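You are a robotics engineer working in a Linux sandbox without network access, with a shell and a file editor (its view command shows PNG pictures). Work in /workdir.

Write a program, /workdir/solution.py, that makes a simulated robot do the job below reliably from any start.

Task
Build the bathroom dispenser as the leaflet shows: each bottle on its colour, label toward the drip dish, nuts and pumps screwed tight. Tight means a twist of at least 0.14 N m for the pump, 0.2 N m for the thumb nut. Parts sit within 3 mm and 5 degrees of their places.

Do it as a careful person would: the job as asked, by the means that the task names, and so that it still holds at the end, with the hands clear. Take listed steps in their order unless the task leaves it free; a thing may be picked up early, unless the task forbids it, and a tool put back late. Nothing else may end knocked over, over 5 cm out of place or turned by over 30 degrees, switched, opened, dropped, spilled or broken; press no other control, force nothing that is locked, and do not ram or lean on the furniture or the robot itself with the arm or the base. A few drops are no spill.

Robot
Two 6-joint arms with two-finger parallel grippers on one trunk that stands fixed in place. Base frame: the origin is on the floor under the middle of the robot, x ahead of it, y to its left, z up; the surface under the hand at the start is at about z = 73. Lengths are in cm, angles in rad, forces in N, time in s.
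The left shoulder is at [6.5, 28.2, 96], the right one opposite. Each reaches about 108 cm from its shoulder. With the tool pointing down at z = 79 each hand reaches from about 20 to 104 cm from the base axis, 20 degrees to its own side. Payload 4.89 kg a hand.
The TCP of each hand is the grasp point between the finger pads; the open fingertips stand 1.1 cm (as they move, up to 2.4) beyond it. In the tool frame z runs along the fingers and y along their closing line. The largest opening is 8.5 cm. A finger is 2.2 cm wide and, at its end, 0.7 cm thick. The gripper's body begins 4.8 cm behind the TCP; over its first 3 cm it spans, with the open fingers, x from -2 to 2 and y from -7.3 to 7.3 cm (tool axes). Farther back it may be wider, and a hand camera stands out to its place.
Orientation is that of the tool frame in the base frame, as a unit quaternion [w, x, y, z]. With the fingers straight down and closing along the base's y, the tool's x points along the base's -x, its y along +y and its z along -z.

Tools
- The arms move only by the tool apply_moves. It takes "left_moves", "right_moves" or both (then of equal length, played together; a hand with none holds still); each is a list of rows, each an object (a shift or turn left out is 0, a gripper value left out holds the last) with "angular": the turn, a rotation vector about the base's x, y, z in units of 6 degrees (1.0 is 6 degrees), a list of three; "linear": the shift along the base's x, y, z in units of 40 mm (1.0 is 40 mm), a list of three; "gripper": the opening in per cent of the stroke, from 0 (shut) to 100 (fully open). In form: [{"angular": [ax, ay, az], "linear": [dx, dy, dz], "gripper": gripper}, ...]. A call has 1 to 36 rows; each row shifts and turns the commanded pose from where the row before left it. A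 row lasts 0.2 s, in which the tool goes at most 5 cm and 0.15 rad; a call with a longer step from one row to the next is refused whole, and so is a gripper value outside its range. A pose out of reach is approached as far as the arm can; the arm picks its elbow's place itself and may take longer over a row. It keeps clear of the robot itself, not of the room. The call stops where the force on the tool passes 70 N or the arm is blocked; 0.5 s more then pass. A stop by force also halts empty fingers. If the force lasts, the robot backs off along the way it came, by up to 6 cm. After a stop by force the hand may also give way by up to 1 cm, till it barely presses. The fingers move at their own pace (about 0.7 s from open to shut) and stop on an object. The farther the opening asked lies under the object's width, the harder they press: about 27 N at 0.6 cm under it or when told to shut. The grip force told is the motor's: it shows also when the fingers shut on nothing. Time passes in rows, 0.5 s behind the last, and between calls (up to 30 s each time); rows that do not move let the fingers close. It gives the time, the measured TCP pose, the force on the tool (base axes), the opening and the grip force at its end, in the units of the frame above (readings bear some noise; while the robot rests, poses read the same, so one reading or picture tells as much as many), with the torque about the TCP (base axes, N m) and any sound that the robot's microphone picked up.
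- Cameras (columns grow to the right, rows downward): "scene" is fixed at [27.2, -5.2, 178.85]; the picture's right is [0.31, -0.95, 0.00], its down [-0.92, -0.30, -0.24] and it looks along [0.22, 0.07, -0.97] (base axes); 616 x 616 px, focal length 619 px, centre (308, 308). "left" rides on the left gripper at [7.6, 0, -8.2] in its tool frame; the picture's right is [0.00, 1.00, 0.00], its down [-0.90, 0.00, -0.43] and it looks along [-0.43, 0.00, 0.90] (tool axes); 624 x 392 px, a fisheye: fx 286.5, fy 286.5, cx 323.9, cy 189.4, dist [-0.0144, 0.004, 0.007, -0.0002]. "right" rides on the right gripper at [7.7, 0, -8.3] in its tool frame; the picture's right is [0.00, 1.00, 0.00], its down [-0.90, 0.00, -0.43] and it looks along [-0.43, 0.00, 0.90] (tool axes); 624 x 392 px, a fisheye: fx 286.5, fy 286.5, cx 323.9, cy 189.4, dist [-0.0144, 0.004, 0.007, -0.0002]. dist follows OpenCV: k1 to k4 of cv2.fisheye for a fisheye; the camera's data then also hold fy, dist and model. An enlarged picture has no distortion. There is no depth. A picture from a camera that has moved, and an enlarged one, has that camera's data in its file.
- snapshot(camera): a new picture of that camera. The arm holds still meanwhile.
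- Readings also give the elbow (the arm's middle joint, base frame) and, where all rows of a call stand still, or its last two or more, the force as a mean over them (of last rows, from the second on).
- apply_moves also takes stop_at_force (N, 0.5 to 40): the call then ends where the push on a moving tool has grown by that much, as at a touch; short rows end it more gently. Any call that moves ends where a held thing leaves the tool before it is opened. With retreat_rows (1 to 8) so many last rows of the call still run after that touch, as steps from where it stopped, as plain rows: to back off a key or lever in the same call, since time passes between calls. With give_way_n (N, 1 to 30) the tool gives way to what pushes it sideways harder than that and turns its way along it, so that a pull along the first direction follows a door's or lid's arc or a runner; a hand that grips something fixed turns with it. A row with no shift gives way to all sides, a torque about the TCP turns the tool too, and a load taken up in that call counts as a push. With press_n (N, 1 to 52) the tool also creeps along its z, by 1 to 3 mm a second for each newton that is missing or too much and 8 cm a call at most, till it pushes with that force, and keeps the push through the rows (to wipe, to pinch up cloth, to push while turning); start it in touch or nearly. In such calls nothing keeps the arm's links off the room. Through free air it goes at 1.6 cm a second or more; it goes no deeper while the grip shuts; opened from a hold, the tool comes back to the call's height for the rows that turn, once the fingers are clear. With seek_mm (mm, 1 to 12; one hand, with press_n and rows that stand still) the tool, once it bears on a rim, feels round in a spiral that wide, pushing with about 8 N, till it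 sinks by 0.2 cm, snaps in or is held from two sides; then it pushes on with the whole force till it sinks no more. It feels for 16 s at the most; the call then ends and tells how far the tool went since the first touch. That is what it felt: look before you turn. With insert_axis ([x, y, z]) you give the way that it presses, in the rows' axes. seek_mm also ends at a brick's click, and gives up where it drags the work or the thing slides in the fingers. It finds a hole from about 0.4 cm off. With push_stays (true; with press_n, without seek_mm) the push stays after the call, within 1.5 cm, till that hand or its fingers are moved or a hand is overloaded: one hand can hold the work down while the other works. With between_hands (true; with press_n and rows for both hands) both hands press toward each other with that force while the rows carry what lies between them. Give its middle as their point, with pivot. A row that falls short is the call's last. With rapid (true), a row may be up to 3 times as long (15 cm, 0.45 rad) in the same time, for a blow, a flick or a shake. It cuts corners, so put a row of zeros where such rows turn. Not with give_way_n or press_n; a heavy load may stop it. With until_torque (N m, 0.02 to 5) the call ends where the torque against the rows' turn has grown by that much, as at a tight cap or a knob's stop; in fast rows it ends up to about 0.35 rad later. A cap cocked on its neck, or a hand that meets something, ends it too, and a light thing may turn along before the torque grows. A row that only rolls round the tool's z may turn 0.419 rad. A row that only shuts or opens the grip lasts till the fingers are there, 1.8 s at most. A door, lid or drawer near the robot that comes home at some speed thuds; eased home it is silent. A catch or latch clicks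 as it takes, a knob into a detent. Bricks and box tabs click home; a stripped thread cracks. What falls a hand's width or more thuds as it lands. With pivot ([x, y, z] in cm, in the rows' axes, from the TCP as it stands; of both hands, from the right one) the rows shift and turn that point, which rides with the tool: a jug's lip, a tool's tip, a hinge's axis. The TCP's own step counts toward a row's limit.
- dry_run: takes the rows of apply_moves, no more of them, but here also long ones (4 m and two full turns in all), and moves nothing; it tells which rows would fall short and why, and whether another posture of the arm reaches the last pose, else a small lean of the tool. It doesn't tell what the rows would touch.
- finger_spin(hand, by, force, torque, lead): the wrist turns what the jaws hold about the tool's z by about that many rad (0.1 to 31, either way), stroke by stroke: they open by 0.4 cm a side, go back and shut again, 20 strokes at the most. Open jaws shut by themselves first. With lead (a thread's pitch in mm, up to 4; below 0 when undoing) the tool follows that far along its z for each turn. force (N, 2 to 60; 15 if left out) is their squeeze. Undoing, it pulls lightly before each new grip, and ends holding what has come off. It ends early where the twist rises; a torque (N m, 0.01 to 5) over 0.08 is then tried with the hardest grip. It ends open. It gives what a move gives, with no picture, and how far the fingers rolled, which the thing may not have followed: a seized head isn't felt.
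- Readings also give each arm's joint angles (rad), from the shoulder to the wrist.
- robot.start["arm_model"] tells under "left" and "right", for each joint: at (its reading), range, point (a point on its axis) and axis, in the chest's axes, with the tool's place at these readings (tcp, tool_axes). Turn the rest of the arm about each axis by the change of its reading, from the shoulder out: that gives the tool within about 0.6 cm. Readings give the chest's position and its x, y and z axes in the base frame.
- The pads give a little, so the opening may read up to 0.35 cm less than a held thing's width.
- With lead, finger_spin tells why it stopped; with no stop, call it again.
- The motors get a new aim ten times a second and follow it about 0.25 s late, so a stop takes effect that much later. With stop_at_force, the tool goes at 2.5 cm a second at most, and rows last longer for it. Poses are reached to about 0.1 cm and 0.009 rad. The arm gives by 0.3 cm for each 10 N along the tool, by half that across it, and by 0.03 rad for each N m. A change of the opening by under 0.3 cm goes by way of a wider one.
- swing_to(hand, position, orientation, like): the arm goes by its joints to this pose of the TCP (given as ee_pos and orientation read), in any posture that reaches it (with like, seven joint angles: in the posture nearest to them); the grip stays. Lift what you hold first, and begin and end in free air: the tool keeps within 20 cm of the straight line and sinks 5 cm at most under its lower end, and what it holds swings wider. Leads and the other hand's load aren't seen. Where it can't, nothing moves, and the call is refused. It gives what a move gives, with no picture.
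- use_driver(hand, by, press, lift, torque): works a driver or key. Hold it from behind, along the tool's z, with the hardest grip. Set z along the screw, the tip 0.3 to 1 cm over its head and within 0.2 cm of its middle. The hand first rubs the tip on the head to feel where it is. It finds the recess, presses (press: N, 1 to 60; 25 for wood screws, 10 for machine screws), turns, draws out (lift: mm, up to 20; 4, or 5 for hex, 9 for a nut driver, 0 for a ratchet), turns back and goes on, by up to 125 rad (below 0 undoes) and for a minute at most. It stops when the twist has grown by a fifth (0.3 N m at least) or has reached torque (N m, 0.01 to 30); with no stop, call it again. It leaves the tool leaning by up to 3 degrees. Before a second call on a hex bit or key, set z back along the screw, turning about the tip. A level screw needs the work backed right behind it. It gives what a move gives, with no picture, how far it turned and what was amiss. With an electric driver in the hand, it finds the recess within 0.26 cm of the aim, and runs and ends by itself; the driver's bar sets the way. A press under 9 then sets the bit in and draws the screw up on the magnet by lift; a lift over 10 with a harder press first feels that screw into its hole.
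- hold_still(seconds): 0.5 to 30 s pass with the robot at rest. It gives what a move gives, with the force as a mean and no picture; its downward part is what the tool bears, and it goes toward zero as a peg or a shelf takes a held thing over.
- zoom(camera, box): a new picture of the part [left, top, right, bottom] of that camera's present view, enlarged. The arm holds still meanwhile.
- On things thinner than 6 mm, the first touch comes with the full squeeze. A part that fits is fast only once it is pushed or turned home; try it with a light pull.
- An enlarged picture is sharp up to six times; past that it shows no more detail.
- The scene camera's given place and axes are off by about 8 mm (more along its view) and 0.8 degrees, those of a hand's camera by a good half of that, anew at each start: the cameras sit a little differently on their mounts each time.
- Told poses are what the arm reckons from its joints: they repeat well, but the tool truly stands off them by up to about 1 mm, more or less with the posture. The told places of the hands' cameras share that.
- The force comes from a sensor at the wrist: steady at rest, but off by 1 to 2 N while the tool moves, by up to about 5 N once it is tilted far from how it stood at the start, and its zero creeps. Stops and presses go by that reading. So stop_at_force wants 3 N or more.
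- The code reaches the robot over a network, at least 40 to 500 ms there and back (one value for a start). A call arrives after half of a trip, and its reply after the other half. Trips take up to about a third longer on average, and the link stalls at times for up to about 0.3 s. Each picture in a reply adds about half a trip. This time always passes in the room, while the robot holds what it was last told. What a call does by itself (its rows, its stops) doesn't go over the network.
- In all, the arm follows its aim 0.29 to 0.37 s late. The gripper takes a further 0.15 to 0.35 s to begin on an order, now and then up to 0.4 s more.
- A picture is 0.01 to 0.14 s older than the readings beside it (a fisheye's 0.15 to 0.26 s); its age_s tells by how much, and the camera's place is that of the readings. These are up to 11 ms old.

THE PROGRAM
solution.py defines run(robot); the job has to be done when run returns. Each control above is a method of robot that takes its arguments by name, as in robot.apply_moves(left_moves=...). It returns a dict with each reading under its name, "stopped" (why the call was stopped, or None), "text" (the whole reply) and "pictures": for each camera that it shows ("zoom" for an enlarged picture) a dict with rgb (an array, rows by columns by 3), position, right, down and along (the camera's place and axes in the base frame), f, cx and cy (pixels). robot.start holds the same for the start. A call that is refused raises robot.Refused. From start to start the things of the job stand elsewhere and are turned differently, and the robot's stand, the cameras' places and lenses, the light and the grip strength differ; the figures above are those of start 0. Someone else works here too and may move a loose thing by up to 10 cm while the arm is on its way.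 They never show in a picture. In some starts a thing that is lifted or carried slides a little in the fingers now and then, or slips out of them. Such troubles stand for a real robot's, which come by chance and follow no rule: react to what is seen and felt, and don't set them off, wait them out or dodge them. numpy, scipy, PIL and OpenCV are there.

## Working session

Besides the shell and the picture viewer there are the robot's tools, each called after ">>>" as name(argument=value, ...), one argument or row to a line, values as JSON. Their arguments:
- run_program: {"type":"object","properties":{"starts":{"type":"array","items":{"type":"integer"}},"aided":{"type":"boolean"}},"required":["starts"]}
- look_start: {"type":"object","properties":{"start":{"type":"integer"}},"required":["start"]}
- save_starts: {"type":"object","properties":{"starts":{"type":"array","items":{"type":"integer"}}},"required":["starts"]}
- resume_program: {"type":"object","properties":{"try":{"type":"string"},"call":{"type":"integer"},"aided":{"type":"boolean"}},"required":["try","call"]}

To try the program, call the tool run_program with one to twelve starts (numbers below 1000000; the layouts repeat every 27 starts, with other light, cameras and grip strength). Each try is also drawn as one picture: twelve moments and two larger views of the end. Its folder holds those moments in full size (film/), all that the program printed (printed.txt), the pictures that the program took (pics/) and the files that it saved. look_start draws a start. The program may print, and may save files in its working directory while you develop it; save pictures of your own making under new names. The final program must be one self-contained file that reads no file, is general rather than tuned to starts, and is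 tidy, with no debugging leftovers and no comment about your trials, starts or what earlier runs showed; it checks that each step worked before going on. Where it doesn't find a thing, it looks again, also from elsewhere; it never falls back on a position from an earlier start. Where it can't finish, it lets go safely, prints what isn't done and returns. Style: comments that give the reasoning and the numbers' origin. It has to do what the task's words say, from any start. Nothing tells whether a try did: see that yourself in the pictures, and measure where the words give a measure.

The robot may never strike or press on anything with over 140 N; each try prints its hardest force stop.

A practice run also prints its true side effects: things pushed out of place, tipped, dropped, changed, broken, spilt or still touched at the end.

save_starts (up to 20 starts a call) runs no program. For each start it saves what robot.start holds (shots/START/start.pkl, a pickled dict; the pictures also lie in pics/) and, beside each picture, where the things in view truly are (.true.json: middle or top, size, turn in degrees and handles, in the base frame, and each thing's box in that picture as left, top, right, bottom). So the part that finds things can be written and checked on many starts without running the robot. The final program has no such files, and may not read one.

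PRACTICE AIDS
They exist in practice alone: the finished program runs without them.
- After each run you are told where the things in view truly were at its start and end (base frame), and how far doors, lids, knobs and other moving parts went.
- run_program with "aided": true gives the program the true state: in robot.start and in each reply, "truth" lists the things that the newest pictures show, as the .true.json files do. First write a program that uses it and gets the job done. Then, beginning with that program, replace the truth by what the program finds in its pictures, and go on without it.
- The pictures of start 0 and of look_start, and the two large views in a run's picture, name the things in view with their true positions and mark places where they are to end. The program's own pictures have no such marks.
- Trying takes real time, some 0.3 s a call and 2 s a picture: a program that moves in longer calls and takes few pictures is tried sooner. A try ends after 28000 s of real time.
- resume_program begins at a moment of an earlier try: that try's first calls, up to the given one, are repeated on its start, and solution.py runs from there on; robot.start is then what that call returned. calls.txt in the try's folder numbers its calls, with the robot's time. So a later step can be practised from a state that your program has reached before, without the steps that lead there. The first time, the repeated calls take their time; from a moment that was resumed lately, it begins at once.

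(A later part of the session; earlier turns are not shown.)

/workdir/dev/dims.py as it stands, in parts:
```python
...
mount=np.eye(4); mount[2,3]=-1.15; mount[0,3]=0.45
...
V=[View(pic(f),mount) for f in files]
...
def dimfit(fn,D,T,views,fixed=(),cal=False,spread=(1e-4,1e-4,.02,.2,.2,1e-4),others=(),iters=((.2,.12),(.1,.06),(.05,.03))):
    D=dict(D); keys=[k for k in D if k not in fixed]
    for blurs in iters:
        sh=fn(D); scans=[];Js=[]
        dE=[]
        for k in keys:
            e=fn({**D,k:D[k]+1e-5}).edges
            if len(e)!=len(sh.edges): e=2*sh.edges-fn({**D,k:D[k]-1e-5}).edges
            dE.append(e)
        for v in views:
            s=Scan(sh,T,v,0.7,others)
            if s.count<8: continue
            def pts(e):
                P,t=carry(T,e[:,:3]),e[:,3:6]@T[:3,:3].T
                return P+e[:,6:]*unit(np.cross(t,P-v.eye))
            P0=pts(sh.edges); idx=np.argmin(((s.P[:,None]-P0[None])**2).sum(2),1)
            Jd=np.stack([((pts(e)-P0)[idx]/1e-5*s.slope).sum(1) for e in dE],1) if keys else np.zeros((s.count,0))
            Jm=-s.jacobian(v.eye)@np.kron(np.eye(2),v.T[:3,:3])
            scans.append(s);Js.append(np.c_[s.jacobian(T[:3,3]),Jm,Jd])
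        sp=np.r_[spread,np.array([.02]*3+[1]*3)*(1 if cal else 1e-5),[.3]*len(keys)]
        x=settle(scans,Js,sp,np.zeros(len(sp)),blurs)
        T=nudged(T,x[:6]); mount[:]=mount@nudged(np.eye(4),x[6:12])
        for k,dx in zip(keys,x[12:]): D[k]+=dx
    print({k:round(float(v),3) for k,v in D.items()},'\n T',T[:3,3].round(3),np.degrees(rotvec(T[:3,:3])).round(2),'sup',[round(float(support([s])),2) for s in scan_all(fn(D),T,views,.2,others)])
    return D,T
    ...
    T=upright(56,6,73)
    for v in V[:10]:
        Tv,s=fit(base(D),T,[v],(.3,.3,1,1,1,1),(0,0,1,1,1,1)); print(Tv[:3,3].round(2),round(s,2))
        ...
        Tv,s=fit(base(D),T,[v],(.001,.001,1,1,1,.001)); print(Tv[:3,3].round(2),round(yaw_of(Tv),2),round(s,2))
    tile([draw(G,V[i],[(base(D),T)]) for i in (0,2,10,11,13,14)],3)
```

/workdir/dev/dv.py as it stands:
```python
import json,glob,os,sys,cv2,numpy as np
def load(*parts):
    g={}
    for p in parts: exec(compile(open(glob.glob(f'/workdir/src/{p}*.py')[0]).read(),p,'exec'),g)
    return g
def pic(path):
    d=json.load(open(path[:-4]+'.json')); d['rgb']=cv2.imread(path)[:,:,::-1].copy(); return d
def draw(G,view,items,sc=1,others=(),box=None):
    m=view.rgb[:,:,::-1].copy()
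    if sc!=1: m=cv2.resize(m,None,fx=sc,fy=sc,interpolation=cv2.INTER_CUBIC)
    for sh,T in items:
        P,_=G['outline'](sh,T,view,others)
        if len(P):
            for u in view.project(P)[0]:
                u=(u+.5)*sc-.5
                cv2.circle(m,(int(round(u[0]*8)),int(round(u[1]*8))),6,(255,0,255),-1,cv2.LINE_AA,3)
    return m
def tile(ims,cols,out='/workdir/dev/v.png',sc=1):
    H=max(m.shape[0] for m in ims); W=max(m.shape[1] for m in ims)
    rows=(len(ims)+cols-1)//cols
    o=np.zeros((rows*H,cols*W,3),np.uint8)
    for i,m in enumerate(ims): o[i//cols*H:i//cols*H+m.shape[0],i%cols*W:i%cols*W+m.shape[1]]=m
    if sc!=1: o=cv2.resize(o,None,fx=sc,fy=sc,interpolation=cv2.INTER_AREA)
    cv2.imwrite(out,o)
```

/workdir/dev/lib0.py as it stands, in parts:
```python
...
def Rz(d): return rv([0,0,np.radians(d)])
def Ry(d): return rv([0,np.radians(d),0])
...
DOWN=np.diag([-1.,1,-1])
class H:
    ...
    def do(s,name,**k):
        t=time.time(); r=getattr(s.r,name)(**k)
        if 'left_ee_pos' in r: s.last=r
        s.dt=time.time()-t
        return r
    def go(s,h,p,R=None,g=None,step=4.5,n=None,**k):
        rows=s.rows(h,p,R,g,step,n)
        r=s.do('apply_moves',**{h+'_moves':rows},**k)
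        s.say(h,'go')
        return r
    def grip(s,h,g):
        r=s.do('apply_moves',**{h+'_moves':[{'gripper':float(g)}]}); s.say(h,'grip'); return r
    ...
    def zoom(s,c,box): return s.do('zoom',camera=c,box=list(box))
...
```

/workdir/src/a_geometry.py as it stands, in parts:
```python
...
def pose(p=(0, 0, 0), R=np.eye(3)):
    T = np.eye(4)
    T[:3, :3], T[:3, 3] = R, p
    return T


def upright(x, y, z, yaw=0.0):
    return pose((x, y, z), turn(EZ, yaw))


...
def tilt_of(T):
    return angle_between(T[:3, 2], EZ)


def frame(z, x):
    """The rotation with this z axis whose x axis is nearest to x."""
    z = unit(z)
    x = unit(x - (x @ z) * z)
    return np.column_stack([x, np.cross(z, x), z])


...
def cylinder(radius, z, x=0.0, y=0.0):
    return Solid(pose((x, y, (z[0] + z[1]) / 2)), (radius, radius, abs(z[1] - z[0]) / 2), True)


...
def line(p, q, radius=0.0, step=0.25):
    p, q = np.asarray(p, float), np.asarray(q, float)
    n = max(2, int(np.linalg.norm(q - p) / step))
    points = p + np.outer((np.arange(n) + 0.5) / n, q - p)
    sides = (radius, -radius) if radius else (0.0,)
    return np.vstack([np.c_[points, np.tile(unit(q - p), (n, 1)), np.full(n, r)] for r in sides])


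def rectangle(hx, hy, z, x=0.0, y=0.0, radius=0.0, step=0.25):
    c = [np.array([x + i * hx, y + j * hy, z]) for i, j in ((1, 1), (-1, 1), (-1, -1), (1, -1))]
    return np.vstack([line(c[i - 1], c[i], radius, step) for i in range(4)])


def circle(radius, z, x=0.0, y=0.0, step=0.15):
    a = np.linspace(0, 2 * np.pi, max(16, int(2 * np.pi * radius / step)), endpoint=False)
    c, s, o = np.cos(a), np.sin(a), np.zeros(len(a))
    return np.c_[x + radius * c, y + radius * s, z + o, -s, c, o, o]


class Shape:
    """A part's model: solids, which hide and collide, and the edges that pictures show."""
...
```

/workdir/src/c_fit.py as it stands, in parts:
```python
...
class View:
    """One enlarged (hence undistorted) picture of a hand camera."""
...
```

View /workdir/dev/v.png

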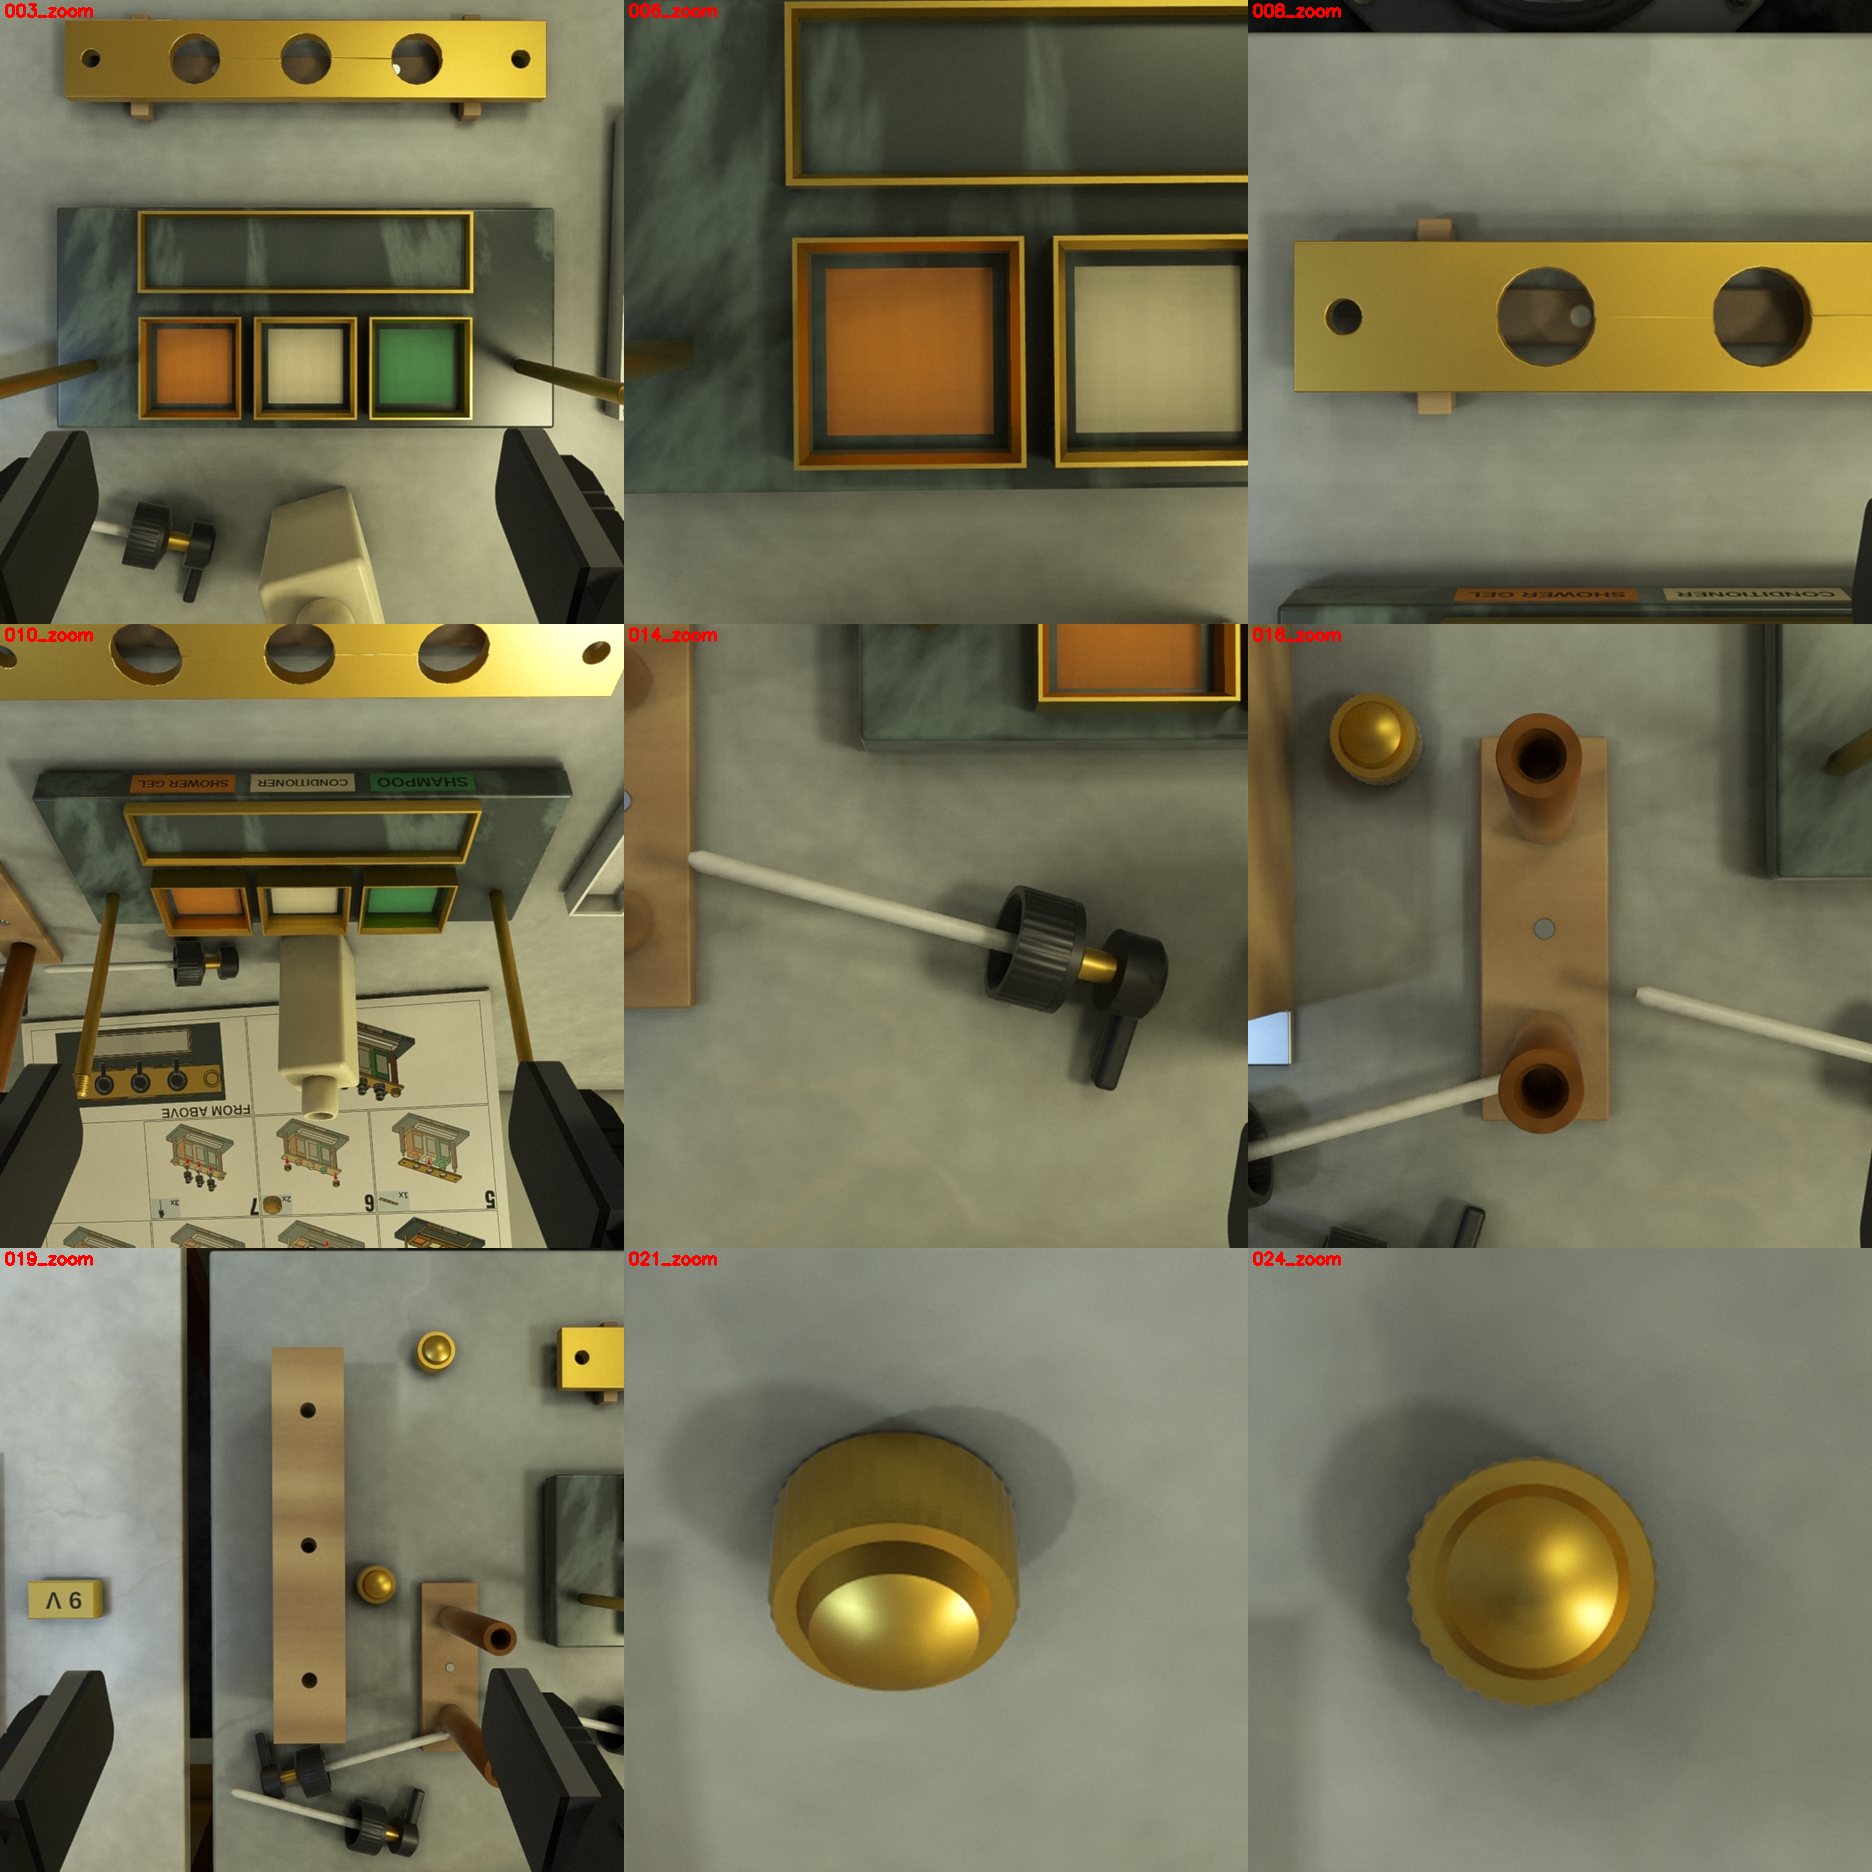

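```bash
cd /workdir; sed -i 's/    D=dict(D); keys=/    D={k:v+(0 if k in fixed else 0.0013*np.random.rand()+.0005) for k,v in D.items()}; keys=/' dev/dims.py; sed -i 's/^    for v in V\[:10\]:/    for v in V[:0]:/; s/h=1.8,/h=2.0,/; s/pz=3.0/pz=3.3/; s/dz=2.5/dz=2.8/; s/(0,2,10,11,13,14)\],3)/(0,2,10,11,13,14)],3,sc=.8)/' dev/dims.py; rm dev/v.png; python3 dev/dims.py
```

```text
{'hx': 5.97, 'hy': 13.47, 'h': 2.0, 'px': 2.6, 'pitch': 6.0, 'po': 2.66, 'pw': 0.16, 'pz': 3.3, 'c': 2.0, 'dx': -3.5, 'dox': 2.15, 'doy': 8.85, 'dw': 0.16, 'dz': 2.8, 'qx': 2.6, 'qy': 11.6, 'qr': 0.35, 'qz': 14.4, 'tr': 0.25} 
 T [55.953  5.919 73.008] [-0.03 -0.18 -0.07] sup [0.78, 0.72, 0.7, 0.79, 0.68, 0.78, 0.71, 0.77, 0.81, 0.67]
{'hx': 5.982, 'hy': 13.47, 'h': 2.007, 'px': 2.621, 'pitch': 6.005, 'po': 2.692, 'pw': 0.156, 'pz': 3.311, 'c': 2.023, 'dx': -3.484, 'dox': 2.186, 'doy': 8.891, 'dw': 0.196, 'dz': 2.723, 'qx': 2.629, 'qy': 11.613, 'qr': 0.373, 'qz': 14.4, 'tr': 0.288} 
 T [55.931  5.921 73.039] [-0.02 -0.09 -0.03] sup [0.87, 0.8, 0.79, 0.89, 0.77, 0.89, 0.77, 0.84, 0.93, 0.73, 0.92, 0.88, 0.89, 0.88, 0.91, 0.7]
{'hx': 5.982, 'hy': 13.47, 'h': 2.007, 'px': 2.621, 'pitch': 6.005, 'po': 2.692, 'pw': 0.156, 'pz': 3.311, 'c': 2.023, 'dx': -3.484, 'dox': 2.186, 'doy': 8.891, 'dw': 0.196, 'dz': 2.723, 'qx': 2.629, 'qy': 11.613, 'qr': 0.373, 'qz': 14.4, 'tr': 0.288} 
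 T [55.931  5.921 73.039] [-0.02 -0.08 -0.03] sup [0.87, 0.8, 0.79, 0.89, 0.77, 0.89, 0.77, 0.84, 0.93, 0.73, 0.92, 0.88, 0.89, 0.88, 0.91, 0.7]
[ 0.22518819 -0.29502242 -1.19704581] [-0.01733765  0.36348956  0.21516236]
[55.91  5.92 73.04] -0.02 0.92
[55.94  5.91 73.04] -0.03 0.81
[55.92  5.89 73.04] -0.04 0.83
[55.94  5.94 73.04] -0.03 0.91
[55.92  5.93 73.04] -0.03 0.8
[55.94  5.93 73.04] -0.01 0.92
[55.93  5.92 73.04] -0.03 0.77
[55.94  5.9  73.04] -0.05 0.88
[55.93  5.92 73.04] -0.01 0.93
[55.92  5.92 73.04] 0.02 0.73
[55.93  5.93 73.04] -0.04 0.93
[55.91  5.91 73.04] -0.04 0.92
[55.95  5.93 73.04] -0.0 0.93
[55.9   5.93 73.04] -0.03 0.9
[55.91  5.92 73.04] 0.03 0.92
[55.9   6.   73.04] 0.1 0.91
```

View /workdir/dev/v.png

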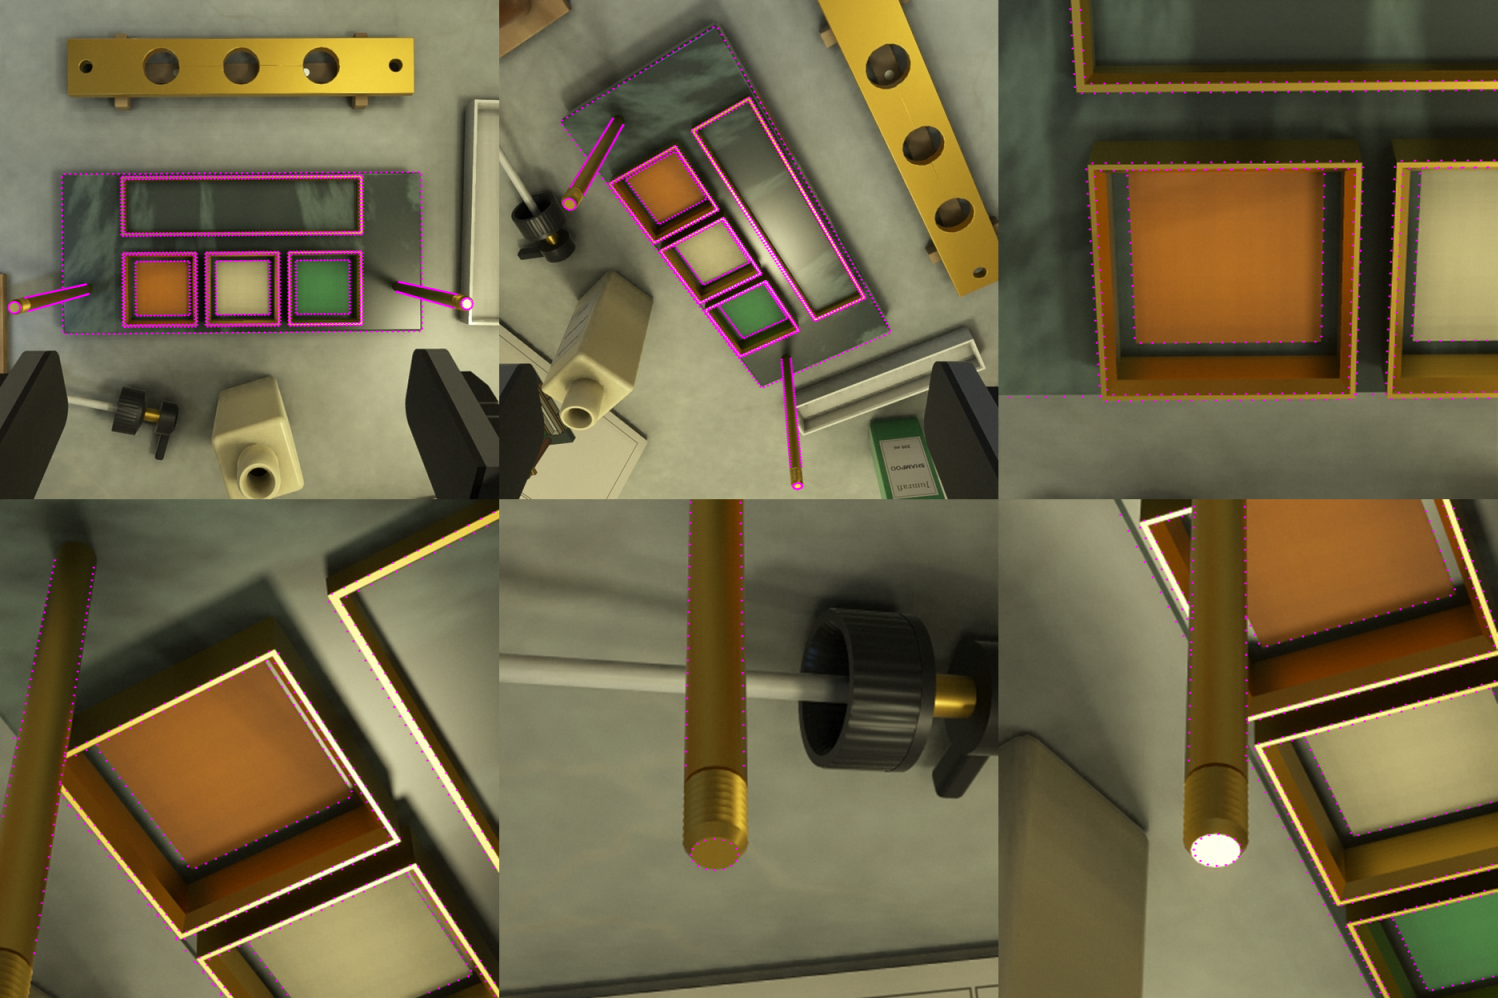

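```bash
cd /workdir; cat > dev/dims2.py <<'E'
from dims import *
mount[:]=np.load('dev/mount0.npy')
V5=[View(pic(f),mount) for f in sorted(glob.glob('runs/005_start0/pics/*zoom.png'))[:10]]
O=np.array([-.07,-.08,.04])
ims=[]
def show(sh,T,vs):
    for v in vs: ims.append(draw(G,v,[(sh,T)]))
def bottle(d):
    r=d['r'];w=d['w'];E=[rectangle(w-r,w-r,d['h']-r,radius=r),rectangle(w-r,w-r,r,radius=r)]
    for i in(-1,1):
        for j in(-1,1): E.append(line((i*(w-r),j*(w-r),.5),(i*(w-r),j*(w-r),10),r))
    E+=[circle(d['ri'],d['top']),circle(d['ro'],d['top']-d['dz']),line((0,0,11),(0,0,12.6),d['rn'])]
    return Shape([box((-w+r,w-r),(-w,w),(r,d['h']-r)),box((-w,w),(-w+r,w-r),(r,d['h']-r)),box((-w+r,w-r),(-w+r,w-r),(0,d['h'])),cylinder(d['rn'],(10,d['top']-d['dz']))],E)
D,T=dimfit(bottle,dict(r=.3,w=2.3,h=10.6,ri=.85,ro=1.15,top=12.8,dz=.05,rn=1.15),upright(*O+(68.4,6.9,73),16),V[16:19]+V[2:4]+V[6:7],fixed=('r','dz'));show(bottle(D),T,V[16:19])
def pump(d):
    E=[line((0,0,-8.6),(0,0,0),d['rt']),circle(d['rc'],0),circle(d['ri'],0),circle(d['rc'],d['c1']),line((0,0,0.1),(0,0,1.5),d['rc']),line((0,0,1.9),(0,0,3),d['rs']),
       circle(d['rh'],d['h0']),circle(d['rh'],d['h1']),line((0,0,3.2),(0,0,4.2),d['rh']),line((1.1,0,d['nz']),(3.1,0,d['nz']),d['nr']),line((d['nl'],-.2,d['nz']),(d['nl'],.2,d['nz']),step=.08),line((d['nl'],0,d['nz']-.2),(d['nl'],0,d['nz']+.2),step=.08),circle(.15,d['tip'])]
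    return Shape([cylinder(d['rt'],(-8.8,0)),cylinder(d['rc'],(0,d['c1'])),cylinder(d['rs'],(1,3.5)),cylinder(d['rh'],(d['h0'],d['h1'])),rod((0,0,d['nz']),(d['nl'],0,d['nz']),d['nr'])],E)
Dp=dict(rt=.25,rc=1.62,ri=1.35,c1=1.7,rs=.4,rh=1.1,h0=3.0,h1=4.3,nz=3.8,nr=.35,nl=3.35,tip=-9)
ax=np.array([np.cos(np.radians(74.5))*np.cos(np.radians(10)),np.sin(np.radians(74.5))*np.cos(np.radians(10)),-np.sin(np.radians(10))])
Tp=pose((67.9,-3.6,74.65),frame(ax,np.array([1,-.27,-.1])))
vs=V[19:22]+[V[14],V5[4]]
Tp,s=fit(pump(Dp),Tp,vs,(5,5,5,1,1,.3),(0,0,4,1,1,0));print(s)
Tp,s=fit(pump(Dp),Tp,vs,(5,5,5,1,1,.3),(2,2,15,.2,.2,.2),axes=Tp[:3,:3]);print(s)
Dp,Tp=dimfit(pump,Dp,Tp,vs,spread=(.1,.1,.1,.3,.3,.3));print(tilt_of(Tp),Tp[:3,:3].round(2));show(pump(Dp),Tp,V[19:22])
def nut(d):
    return Shape([cylinder(d['r'],(0,d['h'])),cylinder(d['r3'],(0,d['h3']))],[circle(d['r'],0),circle(d['r'],d['h']),circle(d['r2'],d['h']),circle(d['r3'],d['h3']),line((0,0,.1),(0,0,1.3),d['r'])])
vs=V[26:28]+V5[7:9]
D,T=dimfit(nut,dict(r=1.3,h=1.4,r2=1.05,r3=.85,h3=1.8),upright(*O+(41.3,-15.5,73)),vs);show(nut(D),T,V[26:28])
def sleeve(d):
    return Shape([cylinder(d['r'],(0,d['h']))],[circle(d['r'],0),circle(d['r'],d['h']),circle(d['ri'],d['h']),line((0,0,.1),(0,0,10.3),d['r'])])
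for x in (60,66.9):
    D,T=dimfit(sleeve,dict(r=.85,h=10.5,ri=.5),upright(*O+(x,-14.5,73.8)),V[22:26]+V5[5:7],spread=(.02,.02,1e-4,.2,.2,1e-4))
def board(d): return Shape([box((-d['a'],d['a']),(-d['b'],d['b']),(0,d['h']))],[rectangle(d['a'],d['b'],d['h']),rectangle(d['a'],d['b'],0)])
Db,Tb=dimfit(board,dict(a=5.9,b=1.9,h=.8),upright(*O+(63.5,-14.5,73)),V[22:26]+V5[5:7]);ims.append(draw(G,V[22],[(sleeve(D),T),(board(Db),Tb)]))
def rack(d): return Shape([box((-d['a'],d['a']),(-d['b'],d['b']),(0,d['h']))],[rectangle(d['a'],d['b'],d['h']),rectangle(d['a'],d['b'],0)]+[circle(d['r'],d['h'],k*d['p']) for k in(-1,0,1)]+[line((i*d['a'],j*d['b'],0),(i*d['a'],j*d['b'],9)) for i in(-1,1) for j in(-1,1)])
Dr=dict(a=11,b=2,h=9.5,r=.45,p=7.5);vs=V[24:26]+[V5[6],V5[9]]
T,s=fit(rack(Dr),upright(55.5,-24.8,73),vs,(.001,.001,1,1,1,1),(0,0,1,1.5,1,1));print(T[:3,3],s);Dr['h']+=T[2,3]-73.04;T[2,3]=73.04
D,T=dimfit(rack,Dr,T,vs);show(rack(D),T,[V[24]])
def bar(d): return Shape([box((-2.1,2.1),(-13,13),(-.8,0))],[rectangle(d['a'],d['b'],0)]+[circle(d['R'],0,0,k*d['p']) for k in(-1,0,1)]+[circle(d['r'],0,0,k*d['q']) for k in(-1,1)])
D,T=dimfit(bar,dict(a=2.1,b=13,R=1.37,p=6,r=.5,q=11.6),upright(*O+(42,6,75)),V[:10]+[V[28],V5[2]],spread=(.01,.01,.02,.2,.2,.2));show(bar(D),T,[V[28]])
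def dish(d): return Shape([],[rectangle(d['a'],d['b'],1.8),rectangle(d['a']-d['w'],d['b']-d['w'],1.8)])
D,T=dimfit(dish,dict(a=1.8,b=8.5,w=.25),upright(*O+(53.1,25.1,73),88),V[:10],spread=(.01,.01,.02,.2,.2,.2))
tile(ims,4,sc=.75)
tile([V[29].rgb[:,:,::-1],V[30].rgb[:,:,::-1]],2,out='dev/v2.png')
E
cd /workdir; PYTHONPATH=dev python3 dev/dims2.py
```

```text
Traceback (most recent call last):
  File "/workdir/dev/dims2.py", line 1, in <module>
    from dims import *
  File "/workdir/dev/dims.py", line 2, in <module>
    from dv import *
  File "/workdir/dev/dv.py", line 1, in <module>
    import json,glob,os,sys,cv2,numpy as np
ModuleNotFoundError: No module named 'cv2'
```

```bash
cd /workdir; echo $PYTHONPATH; python3 dev/dims2.py
```

```text
{'r': 0.3, 'w': 2.27, 'h': 10.361, 'ri': 0.872, 'ro': 1.057, 'top': 12.805, 'dz': 0.05, 'rn': 1.199} 
 T [68.368  6.8   73.04 ] [-0.    0.   16.49] sup [0.9, 0.83, 0.8, 0.67, 0.74, 0.73]
0.6347704613800167
0.6359380301988569Traceback (most recent call last):
  File "/workdir/dev/dims2.py", line 25, in <module>
    Dp,Tp=dimfit(pump,Dp,Tp,vs,spread=(.1,.1,.1,.3,.3,.3));print(tilt_of(Tp),Tp[:3,:3].round(2));show(pump(Dp),Tp,V[19:22])
          ~~~~~~^^^^^^^^^^^^^^^^^^^^^^^^^^^^^^^^^^^^^^^^^^
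  File "/workdir/dev/dims.py", line 29, in dimfit
    if len(e)!=len(sh.edges): e=2*sh.edges-fn({**D,k:D[k]-1e-5}).edges
                                ~~~~~~~~~~^~~~~~~~~~~~~~~~~~~~~~~~~~~~
ValueError: operands could not be broadcast together with shapes (417,7) (418,7) 
```

```bash
cd /workdir; sed -i 's/step=.08)/step=.09)/g' dev/dims2.py; python3 dev/dims2.py
```

```text
{'r': 0.3, 'w': 2.27, 'h': 10.361, 'ri': 0.872, 'ro': 1.057, 'top': 12.805, 'dz': 0.05, 'rn': 1.199} 
 T [68.368  6.8   73.04 ] [-0.    0.   16.49] sup [0.9, 0.83, 0.8, 0.67, 0.74, 0.73]
0.6347704613802644
0.6359380301991023
{'rt': 0.274, 'rc': 1.622, 'ri': 1.375, 'c1': 1.788, 'rs': 0.459, 'rh': 1.181, 'h0': 3.21, 'h1': 4.327, 'nz': 4.093, 'nr': 0.423, 'nl': 3.351, 'tip': -8.809} 
 T [67.583 -3.564 74.891] [-97.44  21.63  -3.62] sup [0.88, 0.75, 0.89, 0.46]
99.79321110969016 [[ 0.94 -0.21  0.25]
 [-0.28 -0.12  0.95]
 [-0.17 -0.97 -0.17]]
{'r': 1.302, 'h': 1.387, 'r2': 1.043, 'r3': 0.905, 'h3': 1.741} 
 T [ 41.205 -15.555  73.04 ] [-0.    0.    0.06] sup [0.88, 0.9, 0.93, 0.86]
{'r': 0.883, 'h': 10.486, 'ri': 0.561} 
 T [ 59.947 -14.569  73.84 ] [-0.02 -0.03 -0.  ] sup [0.93, 0.86, 0.76, 0.81, 0.83, 0.6]
{'r': 0.875, 'h': 10.473, 'ri': 0.563} 
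 T [ 66.881 -14.558  73.84 ] [-0.09  0.17  0.  ] sup [0.93, 0.8, 0.76, 0.79, 0.85, 0.17]
{'a': 6.002, 'b': 1.991, 'h': 0.712} 
 T [ 63.45 -14.55  73.04] [ 0.    0.   -0.06] sup [0.82, 0.83, 0.39, 0.47, 0.77, 0.27]
[ 54.90086561 -24.55170506  72.92158796] 0.6918913233318223
{'a': 11.005, 'b': 2.009, 'h': 9.37, 'r': 0.402, 'p': 7.508} 
 T [ 54.91  -24.559  73.04 ] [-0.  0.  0.] sup [0.85, 0.94, 0.09, 0.82]
{'a': 2.078, 'b': 12.99, 'R': 1.361, 'p': 6.003, 'r': 0.467, 'q': 11.609} 
 T [41.937  5.928 75.013] [-0.02  0.11 -0.05] sup [0.87, 0.92, 0.91, 0.93, 0.9, 0.9, 0.94, 0.8, 0.91, 0.92, 0.91, 0.49]
{'a': 1.835, 'b': 8.521, 'w': 0.269} 
 T [53.071 25.059 73.043] [-0.28  0.57 88.18] sup [0.93, 0.93, 0.65, 0.89, 0.78, 0.49, 0.92, 0.84, 0.96, 0.85]
```

View /workdir/dev/v.png

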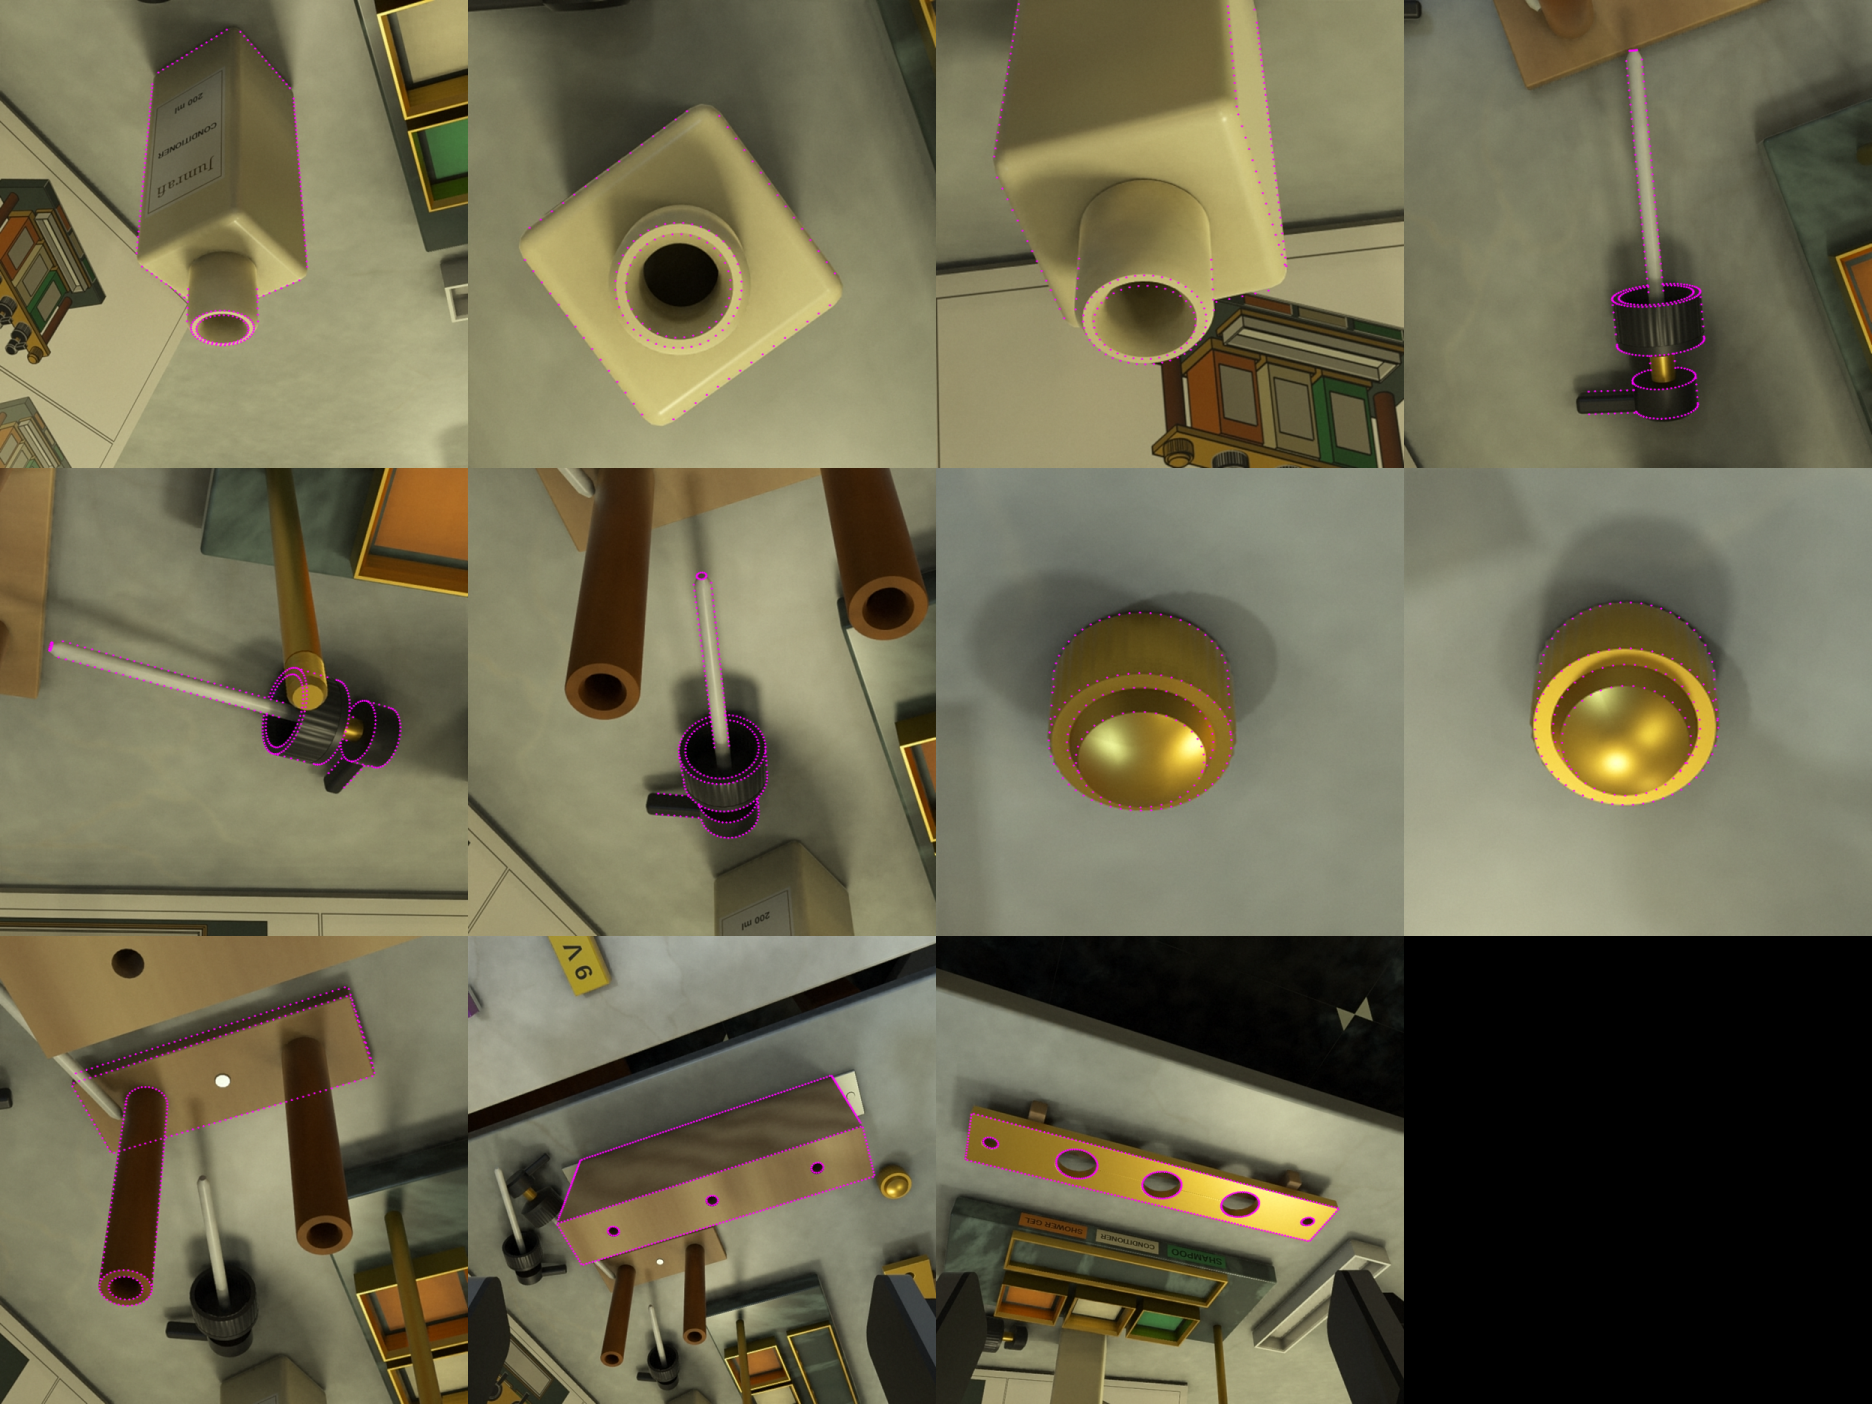

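View /workdir/dev/v2.png

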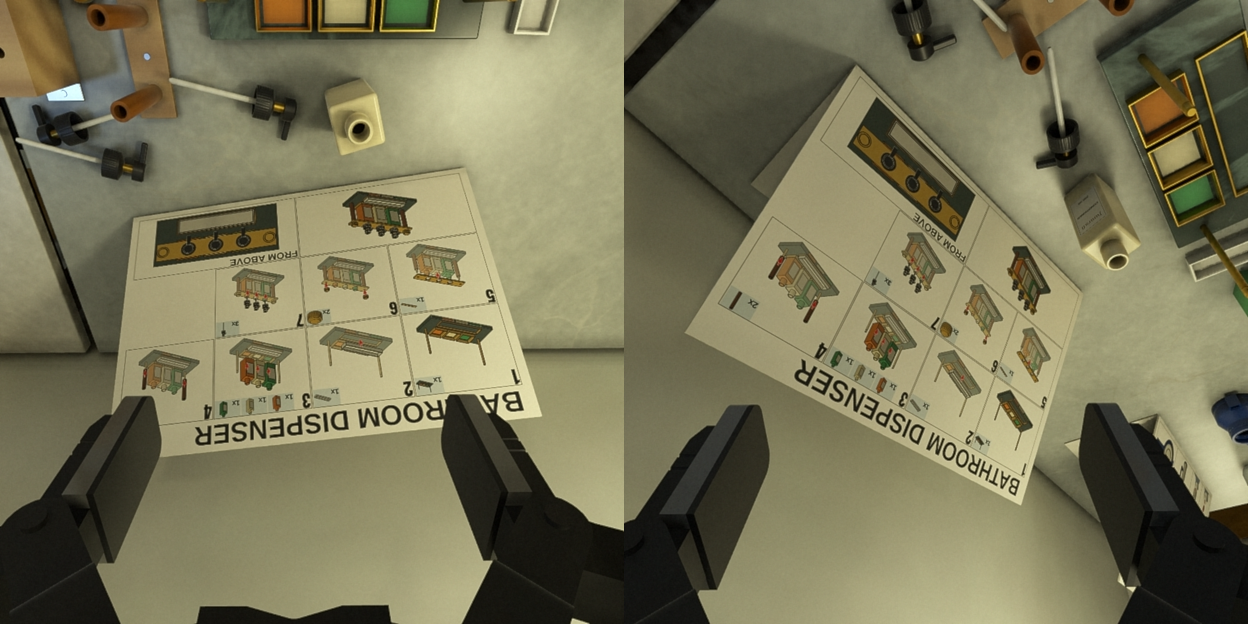

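>>> run_program(
  starts=[0],
  aided=true,
)

```text
start 0: the program ran to its end; ended at 44 s after 25 calls; force stops 0; side effects: disp pump2 is still touched; picture: runs/007_start0/film.png
truly, at the start (base frame, cm): shampoo bottle middle [54.9, 32.6, 79.4], turned -21.0 degrees; conditioner bottle middle [68.4, 6.9, 79.4], turned 16.0 degrees; shower gel bottle middle [43.1, 34.4, 79.4], turned -117.0 degrees; teak sleeve middle [60.0, -14.5, 79.0], turned 90.0 degrees; teak sleeve middle [66.9, -14.5, 79.0], turned 90.0 degrees; drip dish middle [53.1, 25.1, 73.9], turned 178.0 degrees; lock bar middle [42.0, 6.0, 74.6], turned -90.0 degrees; thumb nut middle [41.3, -15.5, 74.0], turned -67.0 degrees; thumb nut middle [57.6, -19.7, 74.0], turned 17.0 degrees; pump middle [68.8, -21.5, 74.4], turned 16.0 degrees; pump middle [72.5, -23.2, 75.1], turned 113.0 degrees; pump middle [67.9, -5.8, 75.1], turned -148.0 degrees; flask handle middle [53.5, 53.8, 78.8], turned -90.0 degrees; block battery middle [58.5, -41.5, 73.9], turned -90.0 degrees; fuse middle [67.5, -41.5, 74.1], turned -90.0 degrees; dispenser base middle [56.0, 6.0, 80.2], turned -90.0 degrees
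truly, at the end (base frame, cm): shampoo bottle middle [54.9, 32.6, 79.4], turned -21.0 degrees; conditioner bottle middle [58.6, 6.0, 81.4], turned -90.0 degrees; shower gel bottle middle [43.1, 34.4, 79.4], turned -117.0 degrees; teak sleeve middle [60.0, -14.5, 79.0], turned 90.0 degrees; teak sleeve middle [66.9, -14.5, 79.0], turned 90.0 degrees; drip dish middle [53.1, 25.1, 73.9], turned 178.0 degrees; lock bar middle [42.0, 6.0, 74.6], turned -90.0 degrees; thumb nut middle [41.3, -15.5, 74.0], turned -67.0 degrees; thumb nut middle [57.6, -19.7, 74.0], turned 17.0 degrees; pump middle [68.8, -21.5, 74.4], turned 16.0 degrees; pump middle [72.5, -23.2, 75.1], turned 113.0 degrees; pump middle [59.3, 9.0, 100.1], turned 32.0 degrees; dispenser base middle [56.0, 6.0, 80.2], turned -90.0 degrees; flask handle middle [53.5, 53.8, 78.8], turned -90.0 degrees; leaflet middle [87.9, 1.9, 86.3], turned -82.0 degrees; steel lid middle [43.0, 54.5, 75.3], turned -90.0 degrees
3.3, 5.0, 13.3], 'yaw': 16.0, 'tilt': 90, 'foot_top_z': [71.8, 76.9]}
    {'name': 'pump', 'centre': [72.5, -23.2, 75.1], 'size': [3.3, 5.0, 13.3], 'yaw': 113.0, 'tilt': 100, 'foot_top_z': [72.0, 78.3]}
    {'name': 'pump', 'centre': [67.8, -5.8, 75.1], 'size': [3.3, 5.0, 13.3], 'yaw': -151.0, 'tilt': 100, 'foot_top_z': [72.0, 78.3]}
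go right 37.4 [67.69, -2.61, 99.35] [0.234, 0.733, 0.563, -0.301] F [1.0, -0.7, -0.9] T [-0.03, 0.02, -0.12] op 3.25 27.5 stop None dt 2.2
    {'name': 'conditioner bottle', 'centre': [58.6, 6.0, 81.4], 'size': [4.6, 4.6, 12.8], 'yaw': -90.0, 'tilt': 0, 'foot_top_z': [75.0, 87.8]}
    {'name': 'pump', 'centre': [68.8, -21.5, 74.4], 'size': [3.3, 5.0, 13.3], 'yaw': 16.0, 'tilt': 90, 'foot_top_z': [71.8, 76.9]}
    {'name': 'pump', 'centre': [72.5, -23.2, 75.1], 'size': [3.3, 5.0, 13.3], 'yaw': 113.0, 'tilt': 100, 'foot_top_z': [72.0, 78.3]}
    {'name': 'pump', 'centre': [67.7, -5.9, 98.9], 'size': [3.3, 5.0, 13.3], 'yaw': -151.0, 'tilt': 99, 'foot_top_z': [95.8, 102.0]}
[ 8.17326812e-01  7.49179331e-04 -5.76173864e-01] [ 4.24264069e-01 -5.25111156e-15  7.24264069e-01]
[-0.47157125 -0.81528701 -0.33604708]
go right 41.0 [60.01, -4.98, 106.05] [0.002, 0.001, 1.0, 0.003] F [0.2, -0.3, 0.1] T [0.05, 0.04, -0.01] op 3.25 26.6 stop None dt 4.3
go right 43.8 [58.44, 5.75, 99.95] [0.398, -0.443, 0.77, 0.228] F [0.2, -1.9, 0.3] T [0.07, 0.14, 0.15] op 3.25 26.2 stop None dt 3.7
    {'name': 'conditioner bottle', 'centre': [58.6, 6.0, 81.4], 'size': [4.6, 4.6, 12.8], 'yaw': -90.0, 'tilt': 0, 'foot_top_z': [75.0, 87.8]}
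    {'name': 'pump', 'centre': [68.8, -21.5, 74.4], 'size': [3.3, 5.0, 13.3], 'yaw': 16.0, 'tilt': 90, 'foot_top_z': [71.8, 76.9]}
    {'name': 'pump', 'centre': [72.5, -23.2, 75.1], 'size': [3.3, 5.0, 13.3], 'yaw': 113.0, 'tilt': 100, 'foot_top_z': [72.0, 78.3]}
    {'name': 'pump', 'centre': [59.3, 9.0, 100.1], 'size': [3.3, 5.0, 13.3], 'yaw': 32.0, 'tilt': 109, 'foot_top_z': [95.9, 104.2]}
    {'name': 'conditioner bottle', 'centre': [58.6, 6.0, 81.4], 'size': [4.6, 4.6, 12.8], 'yaw': -90.0, 'tilt': 0, 'foot_top_z': [75.0, 87.8]}
    {'name': 'pump', 'centre': [68.8, -21.5, 74.4], 'size': [3.3, 5.0, 13.3], 'yaw': 16.0, 'tilt': 90, 'foot_top_z': [71.8, 76.9]}
    {'name': 'pump', 'centre': [72.5, -23.2, 75.1], 'size': [3.3, 5.0, 13.3], 'yaw': 113.0, 'tilt': 100, 'foot_top_z': [72.0, 78.3]}
    {'name': 'pump', 'centre': [59.3, 9.0, 100.1], 'size': [3.3, 5.0, 13.3], 'yaw': 32.0, 'tilt': 109, 'foot_top_z': [95.9, 104.2]}
```

```bash
cd /workdir; tail -7 runs/007_start0/calls.txt; cat > dev/e4.py <<'E'
def tr(h):
    for t in h.last.get('truth',[]):
        if t['name']=='conditioner bottle' or t['name']=='pump' and t['centre'][1]>-10: print('   ',t['name'],t['centre'],t['yaw'],t['tilt'])
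def run(robot):
    h=H(robot); h.do('hold_still',seconds=.5)
    ah=np.array([.8173,0,-.5762]); ch=np.array([.424,0,.724])
    R2=Rz(-120)@Ry(np.degrees(np.arccos(-ah[2])))@DOWN; print(R2@ah)
    h.go('right',np.array([58.6,6,87.8+.9+10.5])-R2@ch,R2)
    h.zoom('right',[174,40,474,340]);tr(h)
    h.go('right',np.array([58.6,6,87.8+.9+1])-R2@ch,R2,stop_at_force=8)
    h.zoom('right',[174,40,474,340]);tr(h)
    r=h.go('right',np.array([58.6,6,87.8+.9-1.5])-R2@ch,R2,stop_at_force=5);tr(h);print(r['text'][:200])
    h.zoom('right',[174,40,474,340]);tr(h)
    h.grip('right',60)
    p,R=h.pose('right')
    h.go('right',p-8*R[:,2],R)
    h.zoom('right',[224,90,424,290]);tr(h)
    h.go('right',[58.6,6,100],Rz(-120)@DOWN)
    h.zoom('right',[224,90,424,290]);tr(h)
E
cat dev/lib0.py dev/e4.py > solution.py
```

```text
19 35.4 s zoom
20 37.4 s apply_moves
21 37.5 s zoom
22 41.0 s apply_moves
23 43.8 s apply_moves
24 43.9 s zoom
25 44.0 s zoom
```

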